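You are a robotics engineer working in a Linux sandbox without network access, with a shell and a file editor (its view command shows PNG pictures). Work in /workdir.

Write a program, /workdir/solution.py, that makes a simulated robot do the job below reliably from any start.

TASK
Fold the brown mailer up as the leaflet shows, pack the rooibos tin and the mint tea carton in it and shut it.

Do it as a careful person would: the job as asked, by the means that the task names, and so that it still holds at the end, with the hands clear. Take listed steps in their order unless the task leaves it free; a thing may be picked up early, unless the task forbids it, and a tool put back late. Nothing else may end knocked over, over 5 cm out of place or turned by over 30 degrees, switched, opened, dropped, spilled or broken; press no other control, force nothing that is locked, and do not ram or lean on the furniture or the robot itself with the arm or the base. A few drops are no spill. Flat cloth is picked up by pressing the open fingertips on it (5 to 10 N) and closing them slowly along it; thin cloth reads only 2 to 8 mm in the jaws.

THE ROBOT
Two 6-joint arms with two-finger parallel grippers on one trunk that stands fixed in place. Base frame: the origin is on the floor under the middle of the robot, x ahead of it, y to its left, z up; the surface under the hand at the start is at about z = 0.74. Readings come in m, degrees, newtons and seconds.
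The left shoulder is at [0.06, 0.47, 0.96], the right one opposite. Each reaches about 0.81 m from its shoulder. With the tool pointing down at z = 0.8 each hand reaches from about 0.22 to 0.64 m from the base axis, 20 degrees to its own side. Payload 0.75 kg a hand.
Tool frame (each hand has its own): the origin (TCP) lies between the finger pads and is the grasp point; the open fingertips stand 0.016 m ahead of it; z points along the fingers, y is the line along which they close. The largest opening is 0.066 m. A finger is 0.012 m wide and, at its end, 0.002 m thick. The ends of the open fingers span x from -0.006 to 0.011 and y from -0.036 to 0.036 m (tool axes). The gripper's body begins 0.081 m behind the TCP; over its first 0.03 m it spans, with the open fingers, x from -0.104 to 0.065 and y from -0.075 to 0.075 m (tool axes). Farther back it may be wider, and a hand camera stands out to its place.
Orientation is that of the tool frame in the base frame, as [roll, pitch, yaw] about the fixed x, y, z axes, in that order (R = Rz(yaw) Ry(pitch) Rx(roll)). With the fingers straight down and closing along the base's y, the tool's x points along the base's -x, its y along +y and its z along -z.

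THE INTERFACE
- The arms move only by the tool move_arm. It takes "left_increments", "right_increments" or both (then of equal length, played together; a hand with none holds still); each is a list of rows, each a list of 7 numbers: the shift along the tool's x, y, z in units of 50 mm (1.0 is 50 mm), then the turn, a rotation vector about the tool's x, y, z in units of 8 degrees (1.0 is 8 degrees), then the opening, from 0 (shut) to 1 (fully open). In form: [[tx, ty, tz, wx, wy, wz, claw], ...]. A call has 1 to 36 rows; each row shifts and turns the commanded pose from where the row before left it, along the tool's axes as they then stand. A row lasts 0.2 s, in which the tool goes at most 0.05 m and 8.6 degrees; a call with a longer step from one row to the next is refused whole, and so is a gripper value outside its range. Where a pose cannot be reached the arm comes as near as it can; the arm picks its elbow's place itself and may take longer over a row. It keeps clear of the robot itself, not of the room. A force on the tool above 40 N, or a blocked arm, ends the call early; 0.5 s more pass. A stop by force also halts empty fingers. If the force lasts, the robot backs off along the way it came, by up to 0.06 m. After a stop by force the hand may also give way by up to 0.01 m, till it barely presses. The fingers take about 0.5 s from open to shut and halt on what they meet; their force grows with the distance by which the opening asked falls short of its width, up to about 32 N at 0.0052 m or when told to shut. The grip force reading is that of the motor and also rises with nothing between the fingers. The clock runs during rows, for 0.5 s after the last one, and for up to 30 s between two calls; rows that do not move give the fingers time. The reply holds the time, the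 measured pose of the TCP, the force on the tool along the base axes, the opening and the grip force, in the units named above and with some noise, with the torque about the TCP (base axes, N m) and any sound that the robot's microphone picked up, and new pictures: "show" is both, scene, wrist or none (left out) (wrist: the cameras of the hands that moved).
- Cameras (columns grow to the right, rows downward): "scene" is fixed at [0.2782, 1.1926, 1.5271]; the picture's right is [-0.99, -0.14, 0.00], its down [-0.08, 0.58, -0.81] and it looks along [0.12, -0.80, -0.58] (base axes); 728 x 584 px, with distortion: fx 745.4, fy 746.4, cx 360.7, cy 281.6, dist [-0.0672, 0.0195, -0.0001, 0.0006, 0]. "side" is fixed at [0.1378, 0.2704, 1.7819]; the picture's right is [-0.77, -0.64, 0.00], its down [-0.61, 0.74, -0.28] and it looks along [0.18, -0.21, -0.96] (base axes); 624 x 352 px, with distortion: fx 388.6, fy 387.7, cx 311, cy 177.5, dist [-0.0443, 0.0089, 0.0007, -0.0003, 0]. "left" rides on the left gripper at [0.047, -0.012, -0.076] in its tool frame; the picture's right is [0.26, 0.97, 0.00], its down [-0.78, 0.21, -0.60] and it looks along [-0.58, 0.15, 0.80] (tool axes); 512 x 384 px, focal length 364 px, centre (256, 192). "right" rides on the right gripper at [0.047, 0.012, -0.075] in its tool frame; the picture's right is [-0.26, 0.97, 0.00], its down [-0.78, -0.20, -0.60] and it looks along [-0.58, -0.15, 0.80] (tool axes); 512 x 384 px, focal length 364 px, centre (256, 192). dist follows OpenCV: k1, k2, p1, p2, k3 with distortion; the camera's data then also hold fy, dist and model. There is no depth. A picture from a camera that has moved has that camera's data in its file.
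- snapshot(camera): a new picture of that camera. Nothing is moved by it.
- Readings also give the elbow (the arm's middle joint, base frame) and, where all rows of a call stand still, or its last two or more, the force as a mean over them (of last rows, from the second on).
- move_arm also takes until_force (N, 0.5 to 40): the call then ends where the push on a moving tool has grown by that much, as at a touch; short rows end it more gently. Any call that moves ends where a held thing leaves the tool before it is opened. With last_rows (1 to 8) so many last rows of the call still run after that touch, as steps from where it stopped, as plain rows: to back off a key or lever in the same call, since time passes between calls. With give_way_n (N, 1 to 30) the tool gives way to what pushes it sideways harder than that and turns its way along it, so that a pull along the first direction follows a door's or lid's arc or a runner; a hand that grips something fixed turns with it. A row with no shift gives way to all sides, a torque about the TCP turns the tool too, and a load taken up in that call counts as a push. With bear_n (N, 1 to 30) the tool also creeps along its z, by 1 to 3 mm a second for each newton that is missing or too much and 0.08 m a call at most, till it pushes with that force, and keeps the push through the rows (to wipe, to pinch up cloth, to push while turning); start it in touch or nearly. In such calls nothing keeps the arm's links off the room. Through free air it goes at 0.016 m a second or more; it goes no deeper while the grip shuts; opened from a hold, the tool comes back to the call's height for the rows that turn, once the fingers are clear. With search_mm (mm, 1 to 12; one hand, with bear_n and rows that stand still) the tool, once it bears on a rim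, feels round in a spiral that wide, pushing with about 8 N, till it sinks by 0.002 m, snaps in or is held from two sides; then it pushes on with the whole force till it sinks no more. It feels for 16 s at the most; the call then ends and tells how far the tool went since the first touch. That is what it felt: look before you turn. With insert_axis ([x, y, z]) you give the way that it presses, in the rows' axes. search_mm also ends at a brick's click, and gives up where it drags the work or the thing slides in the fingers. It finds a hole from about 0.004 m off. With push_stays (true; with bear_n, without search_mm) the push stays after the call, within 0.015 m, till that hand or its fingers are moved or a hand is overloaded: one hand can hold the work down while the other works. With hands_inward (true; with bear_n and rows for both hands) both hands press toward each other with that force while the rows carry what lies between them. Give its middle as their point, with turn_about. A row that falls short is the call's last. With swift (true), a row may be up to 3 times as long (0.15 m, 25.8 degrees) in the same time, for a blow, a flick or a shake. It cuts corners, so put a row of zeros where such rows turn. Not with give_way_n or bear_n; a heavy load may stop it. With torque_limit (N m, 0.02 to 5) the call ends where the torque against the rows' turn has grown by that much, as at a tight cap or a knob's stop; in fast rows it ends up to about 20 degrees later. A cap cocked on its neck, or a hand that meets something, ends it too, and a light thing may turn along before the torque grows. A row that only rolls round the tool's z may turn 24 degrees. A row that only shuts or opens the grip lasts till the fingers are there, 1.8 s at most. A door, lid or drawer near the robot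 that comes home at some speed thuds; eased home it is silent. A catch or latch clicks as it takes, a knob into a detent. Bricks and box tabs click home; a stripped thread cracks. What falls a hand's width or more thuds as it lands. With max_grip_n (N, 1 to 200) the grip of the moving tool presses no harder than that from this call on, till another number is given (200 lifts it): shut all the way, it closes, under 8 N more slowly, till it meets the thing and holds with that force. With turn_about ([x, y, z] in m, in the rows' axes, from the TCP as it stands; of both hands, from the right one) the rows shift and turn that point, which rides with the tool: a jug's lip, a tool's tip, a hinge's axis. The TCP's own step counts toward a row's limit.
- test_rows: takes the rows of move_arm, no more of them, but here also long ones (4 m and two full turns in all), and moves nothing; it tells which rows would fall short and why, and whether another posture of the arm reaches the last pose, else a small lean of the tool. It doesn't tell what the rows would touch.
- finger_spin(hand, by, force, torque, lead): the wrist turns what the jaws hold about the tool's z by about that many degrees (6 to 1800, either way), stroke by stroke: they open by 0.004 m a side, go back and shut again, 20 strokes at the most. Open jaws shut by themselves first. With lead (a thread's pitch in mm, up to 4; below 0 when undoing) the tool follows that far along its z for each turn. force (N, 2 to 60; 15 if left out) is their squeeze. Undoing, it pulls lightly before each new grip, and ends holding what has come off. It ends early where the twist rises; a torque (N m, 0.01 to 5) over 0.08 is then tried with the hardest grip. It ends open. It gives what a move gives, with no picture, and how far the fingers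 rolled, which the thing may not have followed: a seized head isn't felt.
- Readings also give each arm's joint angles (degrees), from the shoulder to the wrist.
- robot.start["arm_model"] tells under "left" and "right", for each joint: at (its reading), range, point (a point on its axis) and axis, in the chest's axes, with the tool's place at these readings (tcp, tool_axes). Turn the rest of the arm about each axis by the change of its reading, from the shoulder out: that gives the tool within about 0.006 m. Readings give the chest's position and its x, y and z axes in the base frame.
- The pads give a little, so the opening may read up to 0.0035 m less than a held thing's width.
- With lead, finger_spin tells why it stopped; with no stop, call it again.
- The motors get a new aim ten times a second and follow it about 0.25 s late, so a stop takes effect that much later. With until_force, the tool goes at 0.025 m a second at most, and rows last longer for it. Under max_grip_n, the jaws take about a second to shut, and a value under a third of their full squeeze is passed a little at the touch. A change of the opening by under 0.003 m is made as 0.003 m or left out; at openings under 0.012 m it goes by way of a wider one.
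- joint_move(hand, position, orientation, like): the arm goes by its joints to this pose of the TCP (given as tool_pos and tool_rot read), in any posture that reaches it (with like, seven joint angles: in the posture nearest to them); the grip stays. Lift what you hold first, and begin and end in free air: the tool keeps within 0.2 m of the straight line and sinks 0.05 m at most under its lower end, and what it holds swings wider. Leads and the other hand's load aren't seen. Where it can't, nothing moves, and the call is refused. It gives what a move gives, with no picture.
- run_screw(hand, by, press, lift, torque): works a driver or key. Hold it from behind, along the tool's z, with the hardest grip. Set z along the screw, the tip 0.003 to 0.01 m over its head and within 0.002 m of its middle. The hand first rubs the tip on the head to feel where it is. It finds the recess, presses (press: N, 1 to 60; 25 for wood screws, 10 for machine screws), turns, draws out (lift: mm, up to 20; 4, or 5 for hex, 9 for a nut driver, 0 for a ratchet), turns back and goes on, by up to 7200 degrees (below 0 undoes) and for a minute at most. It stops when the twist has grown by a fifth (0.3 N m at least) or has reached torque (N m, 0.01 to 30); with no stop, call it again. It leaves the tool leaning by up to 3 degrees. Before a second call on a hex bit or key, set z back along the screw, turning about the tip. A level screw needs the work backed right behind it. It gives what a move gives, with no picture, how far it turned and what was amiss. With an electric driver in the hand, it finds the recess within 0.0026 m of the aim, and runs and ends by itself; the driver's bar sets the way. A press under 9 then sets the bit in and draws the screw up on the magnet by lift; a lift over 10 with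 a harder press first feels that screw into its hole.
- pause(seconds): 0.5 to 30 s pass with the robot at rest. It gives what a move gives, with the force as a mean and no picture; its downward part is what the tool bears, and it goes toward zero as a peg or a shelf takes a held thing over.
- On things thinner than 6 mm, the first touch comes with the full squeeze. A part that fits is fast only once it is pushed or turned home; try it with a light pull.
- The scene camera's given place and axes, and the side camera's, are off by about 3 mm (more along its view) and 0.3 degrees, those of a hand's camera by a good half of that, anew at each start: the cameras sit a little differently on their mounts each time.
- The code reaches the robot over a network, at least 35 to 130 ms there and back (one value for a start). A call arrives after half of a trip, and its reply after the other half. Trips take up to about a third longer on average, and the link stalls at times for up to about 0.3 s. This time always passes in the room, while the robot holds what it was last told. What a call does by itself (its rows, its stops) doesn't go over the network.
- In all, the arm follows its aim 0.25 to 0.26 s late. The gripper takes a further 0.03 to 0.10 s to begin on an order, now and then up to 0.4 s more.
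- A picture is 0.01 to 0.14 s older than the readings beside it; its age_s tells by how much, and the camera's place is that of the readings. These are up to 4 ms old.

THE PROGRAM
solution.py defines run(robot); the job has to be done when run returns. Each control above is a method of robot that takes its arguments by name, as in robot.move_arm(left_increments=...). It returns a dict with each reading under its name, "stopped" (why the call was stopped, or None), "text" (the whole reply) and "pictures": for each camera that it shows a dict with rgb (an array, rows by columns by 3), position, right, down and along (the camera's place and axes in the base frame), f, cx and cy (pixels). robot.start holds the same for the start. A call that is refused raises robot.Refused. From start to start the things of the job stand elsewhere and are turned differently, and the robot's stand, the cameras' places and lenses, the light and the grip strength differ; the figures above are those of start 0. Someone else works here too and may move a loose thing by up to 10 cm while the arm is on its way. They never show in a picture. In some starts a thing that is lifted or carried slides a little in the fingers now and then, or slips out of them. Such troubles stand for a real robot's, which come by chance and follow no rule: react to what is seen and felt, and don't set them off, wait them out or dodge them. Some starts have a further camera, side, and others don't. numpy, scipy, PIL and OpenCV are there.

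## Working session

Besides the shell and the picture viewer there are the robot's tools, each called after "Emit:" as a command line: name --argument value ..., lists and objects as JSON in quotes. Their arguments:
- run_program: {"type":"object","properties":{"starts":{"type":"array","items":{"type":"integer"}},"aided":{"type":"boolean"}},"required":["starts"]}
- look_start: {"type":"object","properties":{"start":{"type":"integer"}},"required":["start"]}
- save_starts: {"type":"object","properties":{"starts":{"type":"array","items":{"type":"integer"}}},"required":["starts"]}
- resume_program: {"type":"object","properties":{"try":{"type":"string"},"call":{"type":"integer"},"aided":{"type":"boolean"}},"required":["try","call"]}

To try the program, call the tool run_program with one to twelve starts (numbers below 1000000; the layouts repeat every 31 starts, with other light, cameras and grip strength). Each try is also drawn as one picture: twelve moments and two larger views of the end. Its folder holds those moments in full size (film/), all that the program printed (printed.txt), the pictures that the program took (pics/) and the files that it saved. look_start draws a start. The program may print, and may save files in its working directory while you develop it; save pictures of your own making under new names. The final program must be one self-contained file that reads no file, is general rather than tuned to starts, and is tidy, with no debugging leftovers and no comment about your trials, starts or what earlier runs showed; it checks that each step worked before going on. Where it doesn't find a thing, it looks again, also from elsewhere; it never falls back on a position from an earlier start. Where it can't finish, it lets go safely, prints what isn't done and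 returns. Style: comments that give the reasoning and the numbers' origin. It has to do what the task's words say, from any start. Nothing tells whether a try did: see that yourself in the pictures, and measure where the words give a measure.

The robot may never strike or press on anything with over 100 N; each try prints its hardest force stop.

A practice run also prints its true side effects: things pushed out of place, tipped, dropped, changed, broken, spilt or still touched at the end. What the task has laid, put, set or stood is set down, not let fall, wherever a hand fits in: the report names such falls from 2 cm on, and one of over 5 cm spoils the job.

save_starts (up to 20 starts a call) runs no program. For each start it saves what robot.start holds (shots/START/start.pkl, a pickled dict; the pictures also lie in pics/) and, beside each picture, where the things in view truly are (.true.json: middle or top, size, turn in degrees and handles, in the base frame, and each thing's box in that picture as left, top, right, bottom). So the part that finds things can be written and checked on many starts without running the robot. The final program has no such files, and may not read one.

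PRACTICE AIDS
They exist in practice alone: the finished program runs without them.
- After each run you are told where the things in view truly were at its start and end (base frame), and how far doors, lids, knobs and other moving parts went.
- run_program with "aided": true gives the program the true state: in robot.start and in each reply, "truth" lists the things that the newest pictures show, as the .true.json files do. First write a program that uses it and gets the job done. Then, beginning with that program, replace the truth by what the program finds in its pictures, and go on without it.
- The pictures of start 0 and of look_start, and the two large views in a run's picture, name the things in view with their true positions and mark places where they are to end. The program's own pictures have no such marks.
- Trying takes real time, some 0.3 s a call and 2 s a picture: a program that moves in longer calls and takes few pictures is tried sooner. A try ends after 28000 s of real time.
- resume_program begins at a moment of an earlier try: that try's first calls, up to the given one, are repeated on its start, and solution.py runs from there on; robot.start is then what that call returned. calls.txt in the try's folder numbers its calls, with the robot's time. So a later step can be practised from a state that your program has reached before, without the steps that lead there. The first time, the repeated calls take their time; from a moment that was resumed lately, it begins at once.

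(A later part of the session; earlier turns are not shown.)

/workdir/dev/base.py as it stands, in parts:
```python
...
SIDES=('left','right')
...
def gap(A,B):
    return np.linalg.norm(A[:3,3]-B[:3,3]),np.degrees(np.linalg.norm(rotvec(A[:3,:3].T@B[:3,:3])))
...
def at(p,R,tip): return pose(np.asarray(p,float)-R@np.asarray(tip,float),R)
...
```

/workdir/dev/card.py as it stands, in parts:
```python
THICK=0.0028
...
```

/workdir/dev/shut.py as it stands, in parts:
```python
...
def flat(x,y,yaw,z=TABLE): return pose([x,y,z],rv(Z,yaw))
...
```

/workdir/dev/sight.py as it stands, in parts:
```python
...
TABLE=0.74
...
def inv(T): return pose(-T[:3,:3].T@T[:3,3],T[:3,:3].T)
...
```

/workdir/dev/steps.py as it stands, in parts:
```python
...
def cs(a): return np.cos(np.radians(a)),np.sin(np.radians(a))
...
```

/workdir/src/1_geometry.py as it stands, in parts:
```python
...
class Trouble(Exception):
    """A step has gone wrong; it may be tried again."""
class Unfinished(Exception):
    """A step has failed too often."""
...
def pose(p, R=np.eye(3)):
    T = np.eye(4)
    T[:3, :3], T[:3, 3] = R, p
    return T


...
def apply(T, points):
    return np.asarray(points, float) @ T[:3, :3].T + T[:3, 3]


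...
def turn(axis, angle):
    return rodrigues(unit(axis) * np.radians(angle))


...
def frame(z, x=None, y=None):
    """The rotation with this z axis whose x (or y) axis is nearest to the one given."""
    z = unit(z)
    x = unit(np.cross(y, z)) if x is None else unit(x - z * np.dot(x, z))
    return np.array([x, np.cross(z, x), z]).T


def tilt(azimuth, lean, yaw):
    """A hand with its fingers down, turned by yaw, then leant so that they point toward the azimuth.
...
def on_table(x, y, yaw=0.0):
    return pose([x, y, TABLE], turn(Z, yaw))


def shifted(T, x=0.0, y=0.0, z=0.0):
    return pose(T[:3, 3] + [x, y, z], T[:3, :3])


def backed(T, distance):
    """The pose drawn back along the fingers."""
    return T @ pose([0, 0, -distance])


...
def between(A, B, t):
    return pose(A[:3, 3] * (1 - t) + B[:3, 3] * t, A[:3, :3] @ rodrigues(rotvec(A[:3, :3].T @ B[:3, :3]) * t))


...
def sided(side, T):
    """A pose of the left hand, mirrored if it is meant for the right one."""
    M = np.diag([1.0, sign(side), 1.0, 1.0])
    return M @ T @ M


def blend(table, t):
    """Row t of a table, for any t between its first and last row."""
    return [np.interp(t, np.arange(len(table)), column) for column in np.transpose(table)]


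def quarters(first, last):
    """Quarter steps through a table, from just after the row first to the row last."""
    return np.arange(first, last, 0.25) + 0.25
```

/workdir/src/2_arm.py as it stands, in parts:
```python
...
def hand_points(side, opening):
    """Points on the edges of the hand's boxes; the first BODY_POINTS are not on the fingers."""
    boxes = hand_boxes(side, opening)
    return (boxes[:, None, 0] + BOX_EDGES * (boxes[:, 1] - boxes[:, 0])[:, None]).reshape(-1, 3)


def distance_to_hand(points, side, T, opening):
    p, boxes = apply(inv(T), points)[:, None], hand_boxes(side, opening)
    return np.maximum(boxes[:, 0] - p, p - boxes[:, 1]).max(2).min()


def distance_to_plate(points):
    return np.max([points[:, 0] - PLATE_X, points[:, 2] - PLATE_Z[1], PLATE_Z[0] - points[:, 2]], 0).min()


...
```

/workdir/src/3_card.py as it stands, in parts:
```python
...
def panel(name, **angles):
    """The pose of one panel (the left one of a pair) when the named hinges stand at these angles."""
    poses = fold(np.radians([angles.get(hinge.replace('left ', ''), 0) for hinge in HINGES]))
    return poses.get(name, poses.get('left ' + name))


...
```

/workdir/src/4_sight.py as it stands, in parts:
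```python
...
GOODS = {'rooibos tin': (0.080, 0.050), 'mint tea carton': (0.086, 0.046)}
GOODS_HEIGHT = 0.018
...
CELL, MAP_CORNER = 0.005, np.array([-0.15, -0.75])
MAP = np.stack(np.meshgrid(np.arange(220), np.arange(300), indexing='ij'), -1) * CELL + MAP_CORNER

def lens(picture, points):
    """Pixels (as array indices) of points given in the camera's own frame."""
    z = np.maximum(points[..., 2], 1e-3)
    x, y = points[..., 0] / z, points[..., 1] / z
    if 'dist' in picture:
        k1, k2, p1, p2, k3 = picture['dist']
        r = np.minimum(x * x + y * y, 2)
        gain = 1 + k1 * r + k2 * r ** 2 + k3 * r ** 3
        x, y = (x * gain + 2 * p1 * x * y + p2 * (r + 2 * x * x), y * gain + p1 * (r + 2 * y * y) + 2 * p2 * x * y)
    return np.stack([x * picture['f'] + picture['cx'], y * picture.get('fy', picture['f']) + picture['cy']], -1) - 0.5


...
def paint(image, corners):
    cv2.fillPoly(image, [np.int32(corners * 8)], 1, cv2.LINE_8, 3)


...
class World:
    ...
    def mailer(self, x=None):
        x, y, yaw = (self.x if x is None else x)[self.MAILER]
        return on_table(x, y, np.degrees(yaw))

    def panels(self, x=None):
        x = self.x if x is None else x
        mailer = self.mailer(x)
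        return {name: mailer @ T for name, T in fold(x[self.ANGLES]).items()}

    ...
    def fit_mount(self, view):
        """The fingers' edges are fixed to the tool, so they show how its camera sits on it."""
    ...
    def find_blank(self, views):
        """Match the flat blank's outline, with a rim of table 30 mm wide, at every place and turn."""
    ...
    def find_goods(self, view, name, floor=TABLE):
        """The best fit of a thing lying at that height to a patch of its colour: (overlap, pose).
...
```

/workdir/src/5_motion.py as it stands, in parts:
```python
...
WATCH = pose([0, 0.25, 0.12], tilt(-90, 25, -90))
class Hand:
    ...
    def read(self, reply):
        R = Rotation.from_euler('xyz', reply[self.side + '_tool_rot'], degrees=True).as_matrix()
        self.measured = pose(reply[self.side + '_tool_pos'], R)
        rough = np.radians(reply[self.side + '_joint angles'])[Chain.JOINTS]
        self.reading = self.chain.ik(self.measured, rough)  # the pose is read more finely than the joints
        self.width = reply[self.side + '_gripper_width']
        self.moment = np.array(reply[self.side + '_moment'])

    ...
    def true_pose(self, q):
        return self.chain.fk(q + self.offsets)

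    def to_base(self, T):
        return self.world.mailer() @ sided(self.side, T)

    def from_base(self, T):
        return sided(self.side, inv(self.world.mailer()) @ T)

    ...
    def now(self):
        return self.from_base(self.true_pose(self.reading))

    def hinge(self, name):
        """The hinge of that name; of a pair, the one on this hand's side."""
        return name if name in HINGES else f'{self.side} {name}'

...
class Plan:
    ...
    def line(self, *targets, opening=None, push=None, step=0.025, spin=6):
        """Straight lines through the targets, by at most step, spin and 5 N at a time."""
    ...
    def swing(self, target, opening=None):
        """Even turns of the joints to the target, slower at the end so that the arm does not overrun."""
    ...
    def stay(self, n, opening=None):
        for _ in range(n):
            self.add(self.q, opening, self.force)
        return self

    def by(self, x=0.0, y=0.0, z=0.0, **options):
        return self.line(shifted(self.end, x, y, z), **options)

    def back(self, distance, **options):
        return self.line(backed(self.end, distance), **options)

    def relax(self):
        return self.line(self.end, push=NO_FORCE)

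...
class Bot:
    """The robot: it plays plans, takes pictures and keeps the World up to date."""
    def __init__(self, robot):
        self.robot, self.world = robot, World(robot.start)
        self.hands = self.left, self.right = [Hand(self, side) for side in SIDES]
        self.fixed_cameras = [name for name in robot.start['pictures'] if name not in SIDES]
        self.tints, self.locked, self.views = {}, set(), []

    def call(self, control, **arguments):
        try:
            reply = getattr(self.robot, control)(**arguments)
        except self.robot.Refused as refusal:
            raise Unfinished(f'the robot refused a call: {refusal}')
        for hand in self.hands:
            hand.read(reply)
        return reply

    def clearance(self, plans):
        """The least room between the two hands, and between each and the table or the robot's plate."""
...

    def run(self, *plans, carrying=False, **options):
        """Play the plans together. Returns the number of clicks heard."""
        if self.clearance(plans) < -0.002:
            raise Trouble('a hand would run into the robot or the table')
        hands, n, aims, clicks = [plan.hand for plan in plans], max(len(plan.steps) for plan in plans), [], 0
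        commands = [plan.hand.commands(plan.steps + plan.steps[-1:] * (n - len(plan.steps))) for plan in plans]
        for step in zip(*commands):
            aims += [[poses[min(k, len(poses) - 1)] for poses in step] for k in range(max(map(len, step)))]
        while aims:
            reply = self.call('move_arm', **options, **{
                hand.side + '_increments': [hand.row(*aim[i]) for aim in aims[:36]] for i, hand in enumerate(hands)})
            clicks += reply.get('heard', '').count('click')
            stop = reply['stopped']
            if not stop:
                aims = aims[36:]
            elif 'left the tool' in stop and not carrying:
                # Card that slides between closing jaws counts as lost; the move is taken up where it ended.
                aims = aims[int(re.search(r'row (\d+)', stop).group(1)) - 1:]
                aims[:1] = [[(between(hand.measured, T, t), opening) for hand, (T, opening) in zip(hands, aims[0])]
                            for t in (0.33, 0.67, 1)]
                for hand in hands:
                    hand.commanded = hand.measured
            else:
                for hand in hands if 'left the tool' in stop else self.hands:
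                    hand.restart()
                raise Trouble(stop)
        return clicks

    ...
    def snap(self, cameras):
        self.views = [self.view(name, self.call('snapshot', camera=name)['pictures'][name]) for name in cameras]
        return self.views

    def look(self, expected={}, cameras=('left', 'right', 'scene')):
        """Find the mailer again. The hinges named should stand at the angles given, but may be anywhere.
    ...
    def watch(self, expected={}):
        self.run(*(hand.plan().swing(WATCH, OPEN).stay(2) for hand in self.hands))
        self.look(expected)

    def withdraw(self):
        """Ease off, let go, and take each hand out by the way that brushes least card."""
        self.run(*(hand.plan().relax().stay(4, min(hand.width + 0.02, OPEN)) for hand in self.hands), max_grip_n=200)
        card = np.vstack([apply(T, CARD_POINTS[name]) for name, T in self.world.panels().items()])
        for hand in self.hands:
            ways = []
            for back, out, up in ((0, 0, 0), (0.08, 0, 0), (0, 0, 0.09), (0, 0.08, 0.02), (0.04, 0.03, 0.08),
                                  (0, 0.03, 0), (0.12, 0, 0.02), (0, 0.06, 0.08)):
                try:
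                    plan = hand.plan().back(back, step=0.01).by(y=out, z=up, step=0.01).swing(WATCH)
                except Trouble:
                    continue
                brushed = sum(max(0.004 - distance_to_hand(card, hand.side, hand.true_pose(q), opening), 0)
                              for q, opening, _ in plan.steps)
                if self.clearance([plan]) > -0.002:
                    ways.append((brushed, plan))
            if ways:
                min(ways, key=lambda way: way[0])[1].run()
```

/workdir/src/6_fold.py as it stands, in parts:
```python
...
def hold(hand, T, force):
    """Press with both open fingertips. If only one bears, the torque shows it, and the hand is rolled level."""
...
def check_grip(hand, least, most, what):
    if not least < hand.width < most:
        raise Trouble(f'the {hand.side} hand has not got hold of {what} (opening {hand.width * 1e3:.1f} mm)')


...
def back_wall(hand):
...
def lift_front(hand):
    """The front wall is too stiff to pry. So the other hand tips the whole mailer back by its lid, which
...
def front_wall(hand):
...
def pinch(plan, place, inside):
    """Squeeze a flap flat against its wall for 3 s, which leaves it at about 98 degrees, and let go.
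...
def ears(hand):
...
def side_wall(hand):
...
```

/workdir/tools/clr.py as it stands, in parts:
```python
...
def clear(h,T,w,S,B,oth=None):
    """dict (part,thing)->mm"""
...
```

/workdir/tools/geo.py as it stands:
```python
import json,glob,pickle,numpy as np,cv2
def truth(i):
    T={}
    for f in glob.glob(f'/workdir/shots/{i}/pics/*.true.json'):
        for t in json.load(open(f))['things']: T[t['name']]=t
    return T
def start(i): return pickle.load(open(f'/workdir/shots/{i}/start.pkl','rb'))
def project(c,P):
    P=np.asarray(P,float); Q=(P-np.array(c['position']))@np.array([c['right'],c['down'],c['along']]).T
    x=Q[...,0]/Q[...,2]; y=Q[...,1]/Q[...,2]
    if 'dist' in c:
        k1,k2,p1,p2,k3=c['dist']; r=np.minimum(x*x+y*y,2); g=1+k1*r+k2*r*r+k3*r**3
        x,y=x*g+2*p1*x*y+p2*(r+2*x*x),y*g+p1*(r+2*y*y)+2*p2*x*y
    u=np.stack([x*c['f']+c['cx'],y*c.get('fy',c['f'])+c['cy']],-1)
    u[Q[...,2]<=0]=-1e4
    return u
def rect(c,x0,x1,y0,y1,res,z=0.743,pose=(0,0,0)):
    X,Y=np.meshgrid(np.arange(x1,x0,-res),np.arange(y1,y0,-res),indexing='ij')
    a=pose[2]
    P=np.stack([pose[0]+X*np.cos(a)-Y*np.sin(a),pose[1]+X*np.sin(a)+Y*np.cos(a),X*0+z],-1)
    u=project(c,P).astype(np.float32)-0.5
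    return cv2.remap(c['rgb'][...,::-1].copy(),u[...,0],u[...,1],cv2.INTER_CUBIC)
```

```bash
cd /workdir; cat > src/7_pack.py <<'E'


# ---------------------------------------------------------------------------------------------------
# Moving the tin and the carton
# ---------------------------------------------------------------------------------------------------

# The jaws across a thing's width, their ends 5 mm over its underside. The lean keeps the camera off the lid.
GRASP = at([0, 0, 0.005], tilt(0, 12, 180), TIP)
# From here the hand's camera has the whole thing in view.
INSPECT = shifted(GRASP, x=0.03, z=0.09)
HALF_TURN = pose([0, 0, 0], turn(Z, 180))
# Each thing goes on its own side of the tray, with room for a finger between them.
PACKED = pose([0.002, 0.032, THICK])
# Where a hand goes to look for a thing that no camera has seen (base frame).
LOOKOUTS = [pose([x, y, TABLE + 0.2], tilt(0, 0, yaw)) for x, y, yaw in
            ((0.3, 0.3, 0), (0.42, 0.3, 180), (0.3, 0.45, 0), (0.42, 0.45, 180), (0.36, 0.3, 90), (0.36, 0.3, -90))]
# The parts of the table that the mailer or a low part of a hand passes over: x from, x to, greatest |y|.
WORK_AREA = [(0.17, 0.61, 0.16), (0.24, 0.52, 0.245), (0.31, 0.43, 0.39)]


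class Thing:
    """The tin or the carton, the hand that moves it, and where it was last seen (base frame)."""

    def __init__(self, name, bot):
        self.name, self.bot, self.pose, self.hand = name, bot, None, None
        self.width = GOODS[name][1]

    def sight(self, views, floor=TABLE):
        """The best fit in these views, or None. A hand's camera is nearer and counts for more."""
        fits = [(overlap + 0.2 * (view.name in SIDES), T) for view in views
                for overlap, T in [self.bot.world.find_goods(view, self.name, floor)] if overlap > 0.45]
        return max(fits, key=lambda fit: fit[0])[1] if fits else None

    def seek(self):
        bot = self.bot
        for T in [None] + LOOKOUTS:
            if T is not None:
                bot.run(*(hand.plan().swing(hand.from_base(sided(hand.side, T)), OPEN).stay(2) for hand in bot.hands))
            self.pose = self.sight(bot.snap([*bot.fixed_cameras, *SIDES]))
            if self.pose is not None:
                return
        raise Unfinished(f'the {self.name} is nowhere to be seen')

    def handle(self, T):
        """The thing's pose as its hand sees it, turned end for end if that is the easier way to take it."""
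        hand, ways = self.hand, []
        for way in (hand.from_base(T), hand.from_base(T) @ HALF_TURN):
            try:
                plan = hand.plan().swing(way @ INSPECT, OPEN).line(way @ GRASP)
            except Trouble:
                continue
            points = apply(hand.to_base(way @ GRASP), hand_points(hand.side, OPEN))
            room = min(distance_to_plate(points), self.bot.room_to_card(hand, plan.q, OPEN, standing=True), 0.03)
            if self.bot.clearance([plan]) > 0:
                ways.append((room + 0.03 * self.bot.clear[cells(points)].mean() + 1e-4 * hand.chain.room(plan.q), way))
        if not ways:
            raise Trouble(f'the {self.name} is out of reach')
        return max(ways, key=lambda way: way[0])[1]

    def locate(self):
        """Bring the hand over the thing and look, until the thing is where the hand expects it."""
        hand = self.hand
        for _ in range(5):
            if self.pose is None:
                self.seek()
            T = self.handle(self.pose)
            hand.plan().swing(shifted(T @ INSPECT, z=0.02), OPEN).line(T @ INSPECT).stay(2).run()
            self.pose = self.sight(self.bot.snap([hand.side]))
            if self.pose is not None:
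                seen = min((hand.from_base(self.pose) @ half for half in (np.eye(4), HALF_TURN)), key=lambda S: gap(S, T)[1])
                if gap(seen, T)[0] < 0.015 and gap(seen, T)[1] < 20:
                    return seen
        raise Trouble(f'the {self.name} is not seen clearly')

    def take(self):
        """Grip the thing with 15 N, which does not dent the carton. Returns the pose that it was taken at."""
        hand, T = self.hand, self.locate() @ GRASP
        hand.plan().line(shifted(T, z=0.035)).line(T, step=0.008).stay(1).run()
        hand.plan().stay(7, 0).run(max_grip_n=15)
        check_grip(hand, self.width - 0.005, self.width + 0.003, 'the ' + self.name)
        return T

    def carry(self, plan):
        self.pose = None
        plan.run(carrying=True)
        check_grip(self.hand, self.width - 0.005, self.width + 0.003, 'the ' + self.name)

    def set_down(self, T):
        hand = self.hand
        self.carry(hand.plan().line(shifted(T, z=0.012), step=0.012).line(T, push=-3 * Z, step=0.004))
        hand.plan().relax().stay(4, self.width + 0.007).run(max_grip_n=200)
        self.pose = hand.to_base(T @ inv(GRASP))
        hand.plan().line(shifted(T, z=0.03)).run()

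    def move(self, route, goal):
        """Take the thing along the route to the goal. If that fails with it in the hand, it is put back."""
        hand, origin = self.hand, self.take()
        try:
            self.carry(route(hand.plan(), origin))
            self.set_down(goal)
        except Trouble:
            if hand.width > self.width - 0.005 and hand.opening == 0:
                hand.plan().relax().line(shifted(hand.plan().end, z=0.1 - hand.now[2, 3])).swing(shifted(origin, z=0.08)).run()
                self.set_down(origin)
            raise


def footprint(T, margin):
    """The map's cells under a thing, and those within the margin of it."""
    local = apply(inv(T), np.dstack([MAP, np.full(MAP.shape[:2], TABLE)]))
    return (abs(local[..., :2]) < np.max(list(GOODS.values()), 0) / 2 + margin).all(2)


def needed_area(bot):
    """The work area, and the blank's way to it while it is flat."""
    area = np.zeros(MAP.shape[:2], np.uint8)
    for first, last, half_width in WORK_AREA:
        area[(MAP[..., 0] > first) & (MAP[..., 0] < last) & (abs(MAP[..., 1]) < half_width)] = 1
    if bot.world.angle('back') < 10:
        for t in np.linspace(0, 1, 20):
            T = between(bot.world.mailer(), on_table(FLAT_X, 0), t)
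            for outline in OUTLINES.values():
                paint(area, (apply(T, outline * 1.04)[:, :2] - MAP_CORNER)[:, ::-1] / CELL)
    return area > 0


def in_the_way(thing):
    return thing.pose is None or (needed_area(thing.bot) & footprint(thing.pose, 0.003)).any()


def park(thing):
    """Put a thing that lies in the way on the nearest bare part of the table that is not needed."""
    bot, hand = thing.bot, thing.hand
    thing.locate()
    if in_the_way(thing):
        free = (bot.bare | footprint(thing.pose, 0.025)) & ~needed_area(bot)
        free = cv2.erode(np.uint8(free), np.ones((21, 13), np.uint8)) > 0  # 105 x 65 mm
        for x, y in sorted(MAP[free][::3], key=lambda p: np.linalg.norm(p - thing.pose[:2, 3])):
            try:
                goal = thing.handle(on_table(x, y)) @ GRASP
                break
            except Trouble:
                continue
        else:
            raise Trouble(f'there is no room to put the {thing.name} aside')
        thing.move(lambda plan, T: plan.line(shifted(T, z=0.035)).swing(shifted(goal, z=0.035)), goal)
    hand.plan().line(shifted(hand.plan().end, z=0.13 - hand.now[2, 3])).run()


# The way down into the tray and out again, under the lid's lean and over the front wall.
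INTO_TRAY = [at([x, y, z], tilt(0, lean, 180), TIP) for x, y, z, lean in
             ((-0.03, 0.14, 0.1, 28), (-0.025, 0, 0.085, 28), (-0.015, 0, 0.045, 19))]


def is_packed(thing):
    """It has to lie within 12 mm of its place, which is all the room that there is."""
    return thing.pose is not None and gap(thing.hand.from_base(thing.pose), PACKED)[0] < 0.012


def pack(thing):
    hand, T = thing.hand, PACKED @ GRASP
    thing.move(lambda plan, origin: plan.line(shifted(origin, z=0.01), shifted(origin, z=0.095))
               .swing(shifted(T, -0.04, 0.23, 0.095))
               .line(shifted(T, -0.035, 0.1, 0.092), shifted(T, -0.012, 0, 0.092), shifted(T, -0.003, 0, 0.06)), T)
    hand.plan().line(shifted(T, -0.012, 0, 0.09)).stay(2).run()
    thing.pose = thing.sight(thing.bot.snap([hand.side]), TABLE + THICK)
    hand.plan().line(INTO_TRAY[0]).run()


# ---------------------------------------------------------------------------------------------------
# Closing
# ---------------------------------------------------------------------------------------------------

def hold_by_goods(hand):
    """Hold the tray down with a fingertip on each of the two things in it."""
    hand.plan().swing(INTO_TRAY[0], OPEN).line(*INTO_TRAY[1:]).run()
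    hold(hand, at([-0.014, 0, THICK + GOODS_HEIGHT], tilt(0, 12, 180), TIP), 16)


def leave_goods(hand):
    return hand.plan().relax().line(*INTO_TRAY[::-1]).swing(WATCH)


def lid_angle(bot):
    """The lid's angle from upright."""
    return bot.world.angle('back') - 90 + bot.world.angle('lid')


def crease_tuck(hand):
    """Take the tuck flap by its faces, from the side, and turn it over to 110 degrees."""
    def grip(angle):
        M = panel('tuck', back=90, lid=lid_angle(hand.bot), tuck=angle)
        return at(apply(M, [TUCK + 0.032, 0.058, 0]), frame(-Y - 0.2 * M[:3, 0], x=M[:3, 0]), TIP)

    first = hand.angle('tuck')
    hold_by_goods(hand.other)
    hand.plan().swing(backed(grip(first), 0.075), 0.05).line(grip(first), step=0.015).stay(4, 0).run()
    check_grip(hand, 0.0008, 0.006, 'the tuck flap')
    plan = hand.plan().line(*map(grip, np.linspace(first, 110, 15)[1:])).stay(12)
    plan.line(*map(grip, (100, 90, 80, 70, 62))).stay(3, 0.03).back(0.125).run()
    leave_goods(hand.other).run()


# The way of the finger that sweeps a wing in: out from the wing's crease and inside the lid (mm).
WING_SWEEP = [(75, -26), (43, -24), (44, 0), (42, 19), (33, 31), (18, 39), (2, 41), (-16, 38)]


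def fold_wing(hand):
    """Like an ear, at the height where the wing is widest."""
    def place(out, inside, opening=50):
        x = WALL - 0.048 * cs(lid_angle(hand.bot))[1] + (opening / 2 - inside) / 1e3
        return at([x, WING + out / 1e3, 0.113], tilt(-90, 78, -90), TIP)

    way, (out, inside) = [place(*p) for p in WING_SWEEP], WING_SWEEP[-1]
    hold_by_goods(hand.other)
    plan = hand.plan().swing(shifted(way[0], y=0.015, z=0.01), 0.05).line(way[1], step=0.015).line(*way[2:], step=0.006)
    plan = pinch(plan, lambda inside, opening: place(out, inside, opening), inside)
    plan.line(place(10, 36, 60), shifted(place(75, 36, 60), z=0.01), step=0.015).run()
    leave_goods(hand.other).run()


def lean_lid(hand):
    """Crease the lid's hinge by pressing straight down on the tuck's crease; that needs no hold."""
    def place(angle, above=0.0):
        M = panel('tuck', back=90, lid=angle, tuck=hand.angle('tuck') + 4)
        return at(apply(M, [TUCK + 0.006, 0, -THICK / 2 - 0.002]) + above * Z, tilt(0, 16, 180), TIP)

    first = lid_angle(hand.bot)
    plan = hand.plan().swing(shifted(place(first, 0.025), y=0.16), OPEN).line(place(first, 0.014))
    plan.line(*map(place, np.linspace(first, 40, 8)), push=-3.5 * Z, step=0.008)
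    plan.line(*map(place, np.linspace(40, 71, 7)), push=-3 * Z, step=0.008).stay(20)
    for angle, force in ((60, 2), (50, 1), (41, 0)):
        plan.line(place(angle), push=-force * Z, step=0.012)
    plan.line(place(38, 0.02), step=0.012).by(y=0.16, z=0.01).run()


# An open finger behind the back wall, which takes the push that curls the tuck under.
BACKSTOP = at([0.064, 0, 0.038], turn(X, -40) @ tilt(0, -15, 0), TIP)
# Angles of the lid and the tuck that bring the tuck's edge down just inside the front wall.
CLOSING = np.array([(42, 62), (43, 80), (45, 96), (49, 108), (54, 113), (61, 113), (68, 111)], float)


def corner_grip(lid, tuck):
    """The jaws astride the tuck's crease, a finger 30 mm down the tuck and one 20 mm down the lid: pose,
    opening, and the force that holds both creases (0.17 N m at 115 degrees, 0.24 N m at 70)."""
    on_lid, on_tuck = (panel(name, back=90, lid=lid, tuck=tuck) for name in ('lid', 'tuck'))
    p, q = apply(on_tuck, [TUCK + 0.03, 0, -THICK / 2]), apply(on_lid, [TUCK - 0.02, 0, -THICK / 2])
    curl, length = max(0.17 * (tuck - 60) / 55 / 0.03, 0), TUCK - LID
    lower = (np.clip(0.24 * (lid - 35) / 35, 0, 0.26) - curl * (0.03 + length * cs(tuck)[0])) / (length - 0.02)
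    R = frame(np.cross(Y, q - p), x=Y) @ turn(Y, -np.interp(lid + tuck, [104, 150], [15, 5]))
    return at((p + q) / 2 + 0.008 * Y, R, TIP), np.linalg.norm(p - q), curl * on_tuck[:3, 2] + lower * on_lid[:3, 2]


def lid_press(angle, lean):
    return at(apply(panel('lid', back=90, lid=angle), [TUCK - 0.02, 0, -THICK / 2]), tilt(0, lean, -90), pad(1, 0.05))


def shut_lid(hand):
    """Curl the tuck under, steer it in behind the front wall, and press the lid home."""
    bot, backer, way = hand.bot, hand.other, CLOSING.copy()
    way[0] = lid_angle(bot), hand.angle('tuck')
    T, opening, _ = corner_grip(*way[0])
    bot.run(hand.plan().swing(shifted(T, y=0.14, z=0.04), opening).line(shifted(T, z=0.04), shifted(T, z=0.012)),
            backer.plan().swing(shifted(BACKSTOP, 0.025, 0.12, 0.03), OPEN))
    bot.run(hand.plan().line(T, step=0.008),
            backer.plan().line(shifted(BACKSTOP, 0.012, 0.01), BACKSTOP, step=0.01))
    correction = np.zeros(3)
    for i in range(len(way) - 1):
        plan, backing = hand.plan(), backer.plan()
        for t in quarters(i, i + 1):
            T, opening, force = corner_grip(*blend(way, t))
            plan.line(shifted(T, *correction), opening=opening, push=0.7 * force)
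            backing.line(BACKSTOP, push=-np.clip(0.7 * force[0], 1, 4) * X)
        bot.run(plan.stay(1), backing)
        # The arm is soft and the creases' force is known only roughly, so what it lags by is added.
        correction = np.clip(correction + 0.7 * (apply(T, TIP) - apply(hand.now, TIP)) * [1, 0, 1], -0.02, 0.02)
    bot.run(hand.plan().line(lid_press(71, 35), lid_press(74, 20), opening=0.05, push=-3 * Z, step=0.006),
            backer.plan().relax())
    plan = hand.plan()
    for angle, lean, force in ((78, 15, 4), (82, 10, 5), (86, 8, 6), (90, 8, 7), (92, 8, 10)):
        plan.line(lid_press(angle, lean), push=-force * Z, step=0.006)
    plan.stay(15).run()
    bot.run(hand.plan().relax().by(z=0.05, step=0.01).swing(WATCH, OPEN),
            backer.plan().line(shifted(BACKSTOP, 0.012, 0.01), shifted(BACKSTOP, 0.025, 0.12, 0.03)).swing(WATCH))
E
cat > src/8_job.py <<'E'


# ---------------------------------------------------------------------------------------------------
# The job
# ---------------------------------------------------------------------------------------------------

# Poses that turn every joint a good way while the camera stays on the blank: place, azimuth, lean, yaw.
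SURVEY = [pose(p, tilt(*turns)) for p, *turns in (
    ((-0.04, 0.16, 0.2), 0, 0, -20), ((0.02, 0.17, 0.13), 180, 20, -10), ((-0.04, 0.14, 0.09), 0, 0, 10),
    ((0.02, 0.2, 0.1), -90, 20, -20), ((-0.01, 0.21, 0.13), 0, 0, -75), ((0.08, 0.18, 0.13), 0, 0, -125))]


def survey(bot):
    """Find the blank, and calibrate the cameras and the arms on it. Then find the tin and the carton."""
    world = bot.world
    views = [bot.view(name, picture) for name, picture in bot.robot.start['pictures'].items()]
    fixed = [view for view in views if view.name not in SIDES]
    for view in views:
        if view.name in SIDES:
            world.fit_mount(view)
    world.find_blank(fixed)
    world.look(fixed)
    middle, fitted = on_table(0.33, np.clip(world.mailer()[1, 3], -0.04, 0.04)), []
    for i, T in enumerate(SURVEY):
        bot.run(*(hand.plan().swing(hand.from_base(middle @ sided(hand.side, T)), OPEN).stay(2) for hand in bot.hands))
        if i in (0, len(SURVEY) - 1):
            fixed = bot.snap(bot.fixed_cameras)
            views += fixed
            if not world.look(fixed):  # the arms may have hidden it, or it has been moved
                world.find_blank(fixed)
                world.look(fixed)
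        for view in bot.snap(SIDES):
            views.append(view)
            fitted += [view.name] * world.look([view])
    if min(map(fitted.count, SIDES)) < 3:
        raise Trouble('the blank is not seen clearly')
    for view in views:
        bot.bare |= world.plan(view, view.table) > 0.5
        bot.clear |= world.plan(view, view.table | view.card) > 0.5
    for thing in bot.things:
        thing.pose = thing.sight([view for view in views if view.name not in SIDES])
        if thing.pose is None:
            thing.seek()
    for thing, hand in zip(sorted(bot.things, key=lambda thing: -thing.pose[1, 3]), bot.hands):
        thing.hand = hand


def stages(bot):
    """The leaflet's steps: what is to be done, whether it is, how to do it, and the angles to expect after."""
    world, (left, right) = bot.world, bot.hands
    over = lambda angle, *hinges: lambda: min(map(world.angle, hinges)) > angle
    pair = lambda name: [f'{side} {name}' for side in SIDES]
    yield 'find the mailer', lambda: bot.things[0].hand is not None, lambda: survey(bot), {}
    for thing in bot.things:
        yield f'put the {thing.name} aside', lambda: not in_the_way(thing), lambda: park(thing), {}
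    yield 'raise the back wall', over(78, 'back'), lambda: back_wall(left), {
        'back': 86, 'left wing': 3, **dict.fromkeys(pair('back ear'), -15)}
    yield 'lift the front wall', over(20, 'front'), lambda: lift_front(left), {'front': 42, 'back': 82}
    yield 'raise the front wall', over(78, 'front'), lambda: front_wall(left), {
        'front': 86, **dict.fromkeys(pair('front ear'), -10)}
    for hand in bot.hands:
        both = [hand.hinge('front ear'), hand.hinge('back ear')]
        yield f'fold the {hand.side} ears in', over(80, *both), lambda: ears(hand), dict.fromkeys(both, 98)
    for hand in (right, left):
        yield f'roll the {hand.side} wall in', lambda: hand.hinge('inner') in bot.locked, lambda: side_wall(hand), {}
    for thing in bot.things:
        yield f'pack the {thing.name}', lambda: is_packed(thing), lambda: pack(thing), {}
    yield 'fold the tuck flap', over(45, 'tuck'), lambda: crease_tuck(left), {'tuck': 61}
    for hand in bot.hands:
        wing = hand.hinge('wing')
        yield f'fold the {wing} in', over(88, wing), lambda: fold_wing(hand), {wing: 98}
    yield 'crease the lid', over(32, 'lid'), lambda: lean_lid(left), {'lid': 42, 'tuck': 61}
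    yield 'shut the lid', over(82, 'lid', 'tuck'), lambda: shut_lid(left), {'lid': 90, 'tuck': 90}


def attempt(bot, step, expected):
    try:
        step()
    except Trouble as trouble:
        print('trouble:', trouble)
        bot.withdraw()
    bot.watch(expected)


def run(robot):
    bot = Bot(robot)
    bot.things = [Thing(name, bot) for name in GOODS]
    for what, done, step, expected in stages(bot):
        try:
            for _ in range(4):
                if not done():
                    attempt(bot, step, expected)
            if not done():
                raise Unfinished('it has not held after four tries')
        except (Trouble, Unfinished) as reason:
            print(f'not done, with all that follows it: {what} ({reason})')
            return
    print('done: the mailer is folded, packed and shut')
E
python3 - <<'E'
s=open('/workdir/src/5_motion.py').read()
s=s.replace("""        self.tints, self.locked, self.views = {}, set(), []
""","""        self.tints, self.locked, self.views = {}, set(), []
        # Maps of where bare table has been seen, and of where either that or card has.
        self.bare, self.clear = np.zeros((2, *MAP.shape[:2]), bool)
""")
s=s.replace('''    def run(self, *plans, carrying''','''    def room_to_card(self, hand, q, opening, standing=False):
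        """The room between a hand and the mailer, or only those of its parts that stand off the table."""
        card = np.vstack([apply(T, CARD_POINTS[name]) for name, T in self.world.panels().items()])
        card = card[card[:, 2] > TABLE + 0.01] if standing else card
        return distance_to_hand(card, hand.side, hand.true_pose(q), opening) if len(card) else np.inf

    def run(self, *plans, carrying''')
s=s.replace('''        card = np.vstack([apply(T, CARD_POINTS[name]) for name, T in self.world.panels().items()])
        for hand in self.hands:
            ways''','''        for hand in self.hands:
            ways''')
s=s.replace('''sum(max(0.004 - distance_to_hand(card, hand.side, hand.true_pose(q), opening), 0)
                              for q, opening, _ in plan.steps)''','''sum(max(0.004 - self.room_to_card(hand, q, opening), 0) for q, opening, _ in plan.steps)''')
open('/workdir/src/5_motion.py','w').write(s)
s=open('/workdir/src/4_sight.py').read()
s=s.replace('''def lens(picture, points):''','''def cells(points):
    return tuple(np.clip(np.round((points[:, :2] - MAP_CORNER) / CELL), 0, np.subtract(MAP.shape[:2], 1)).astype(int).T)


def lens(picture, points):''')
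open('/workdir/src/4_sight.py','w').write(s)
E
sed -i 's/\[1-6\]_/[1-8]_/' tools/env2.py; python3 -c "exec(open('/workdir/tools/env2.py').read()); print({k:len(v) for k,v in CARD_POINTS.items()})"
```

```text
{'base': 627, 'front': 352, 'back': 352, 'lid': 570, 'tuck': 270, 'left front ear': 77, 'left back ear': 77, 'left wing': 106, 'left outer': 220, 'left top': 34, 'left inner': 174, 'right front ear': 77, 'right back ear': 77, 'right wing': 106, 'right outer': 220, 'right top': 34, 'right inner': 174}
```

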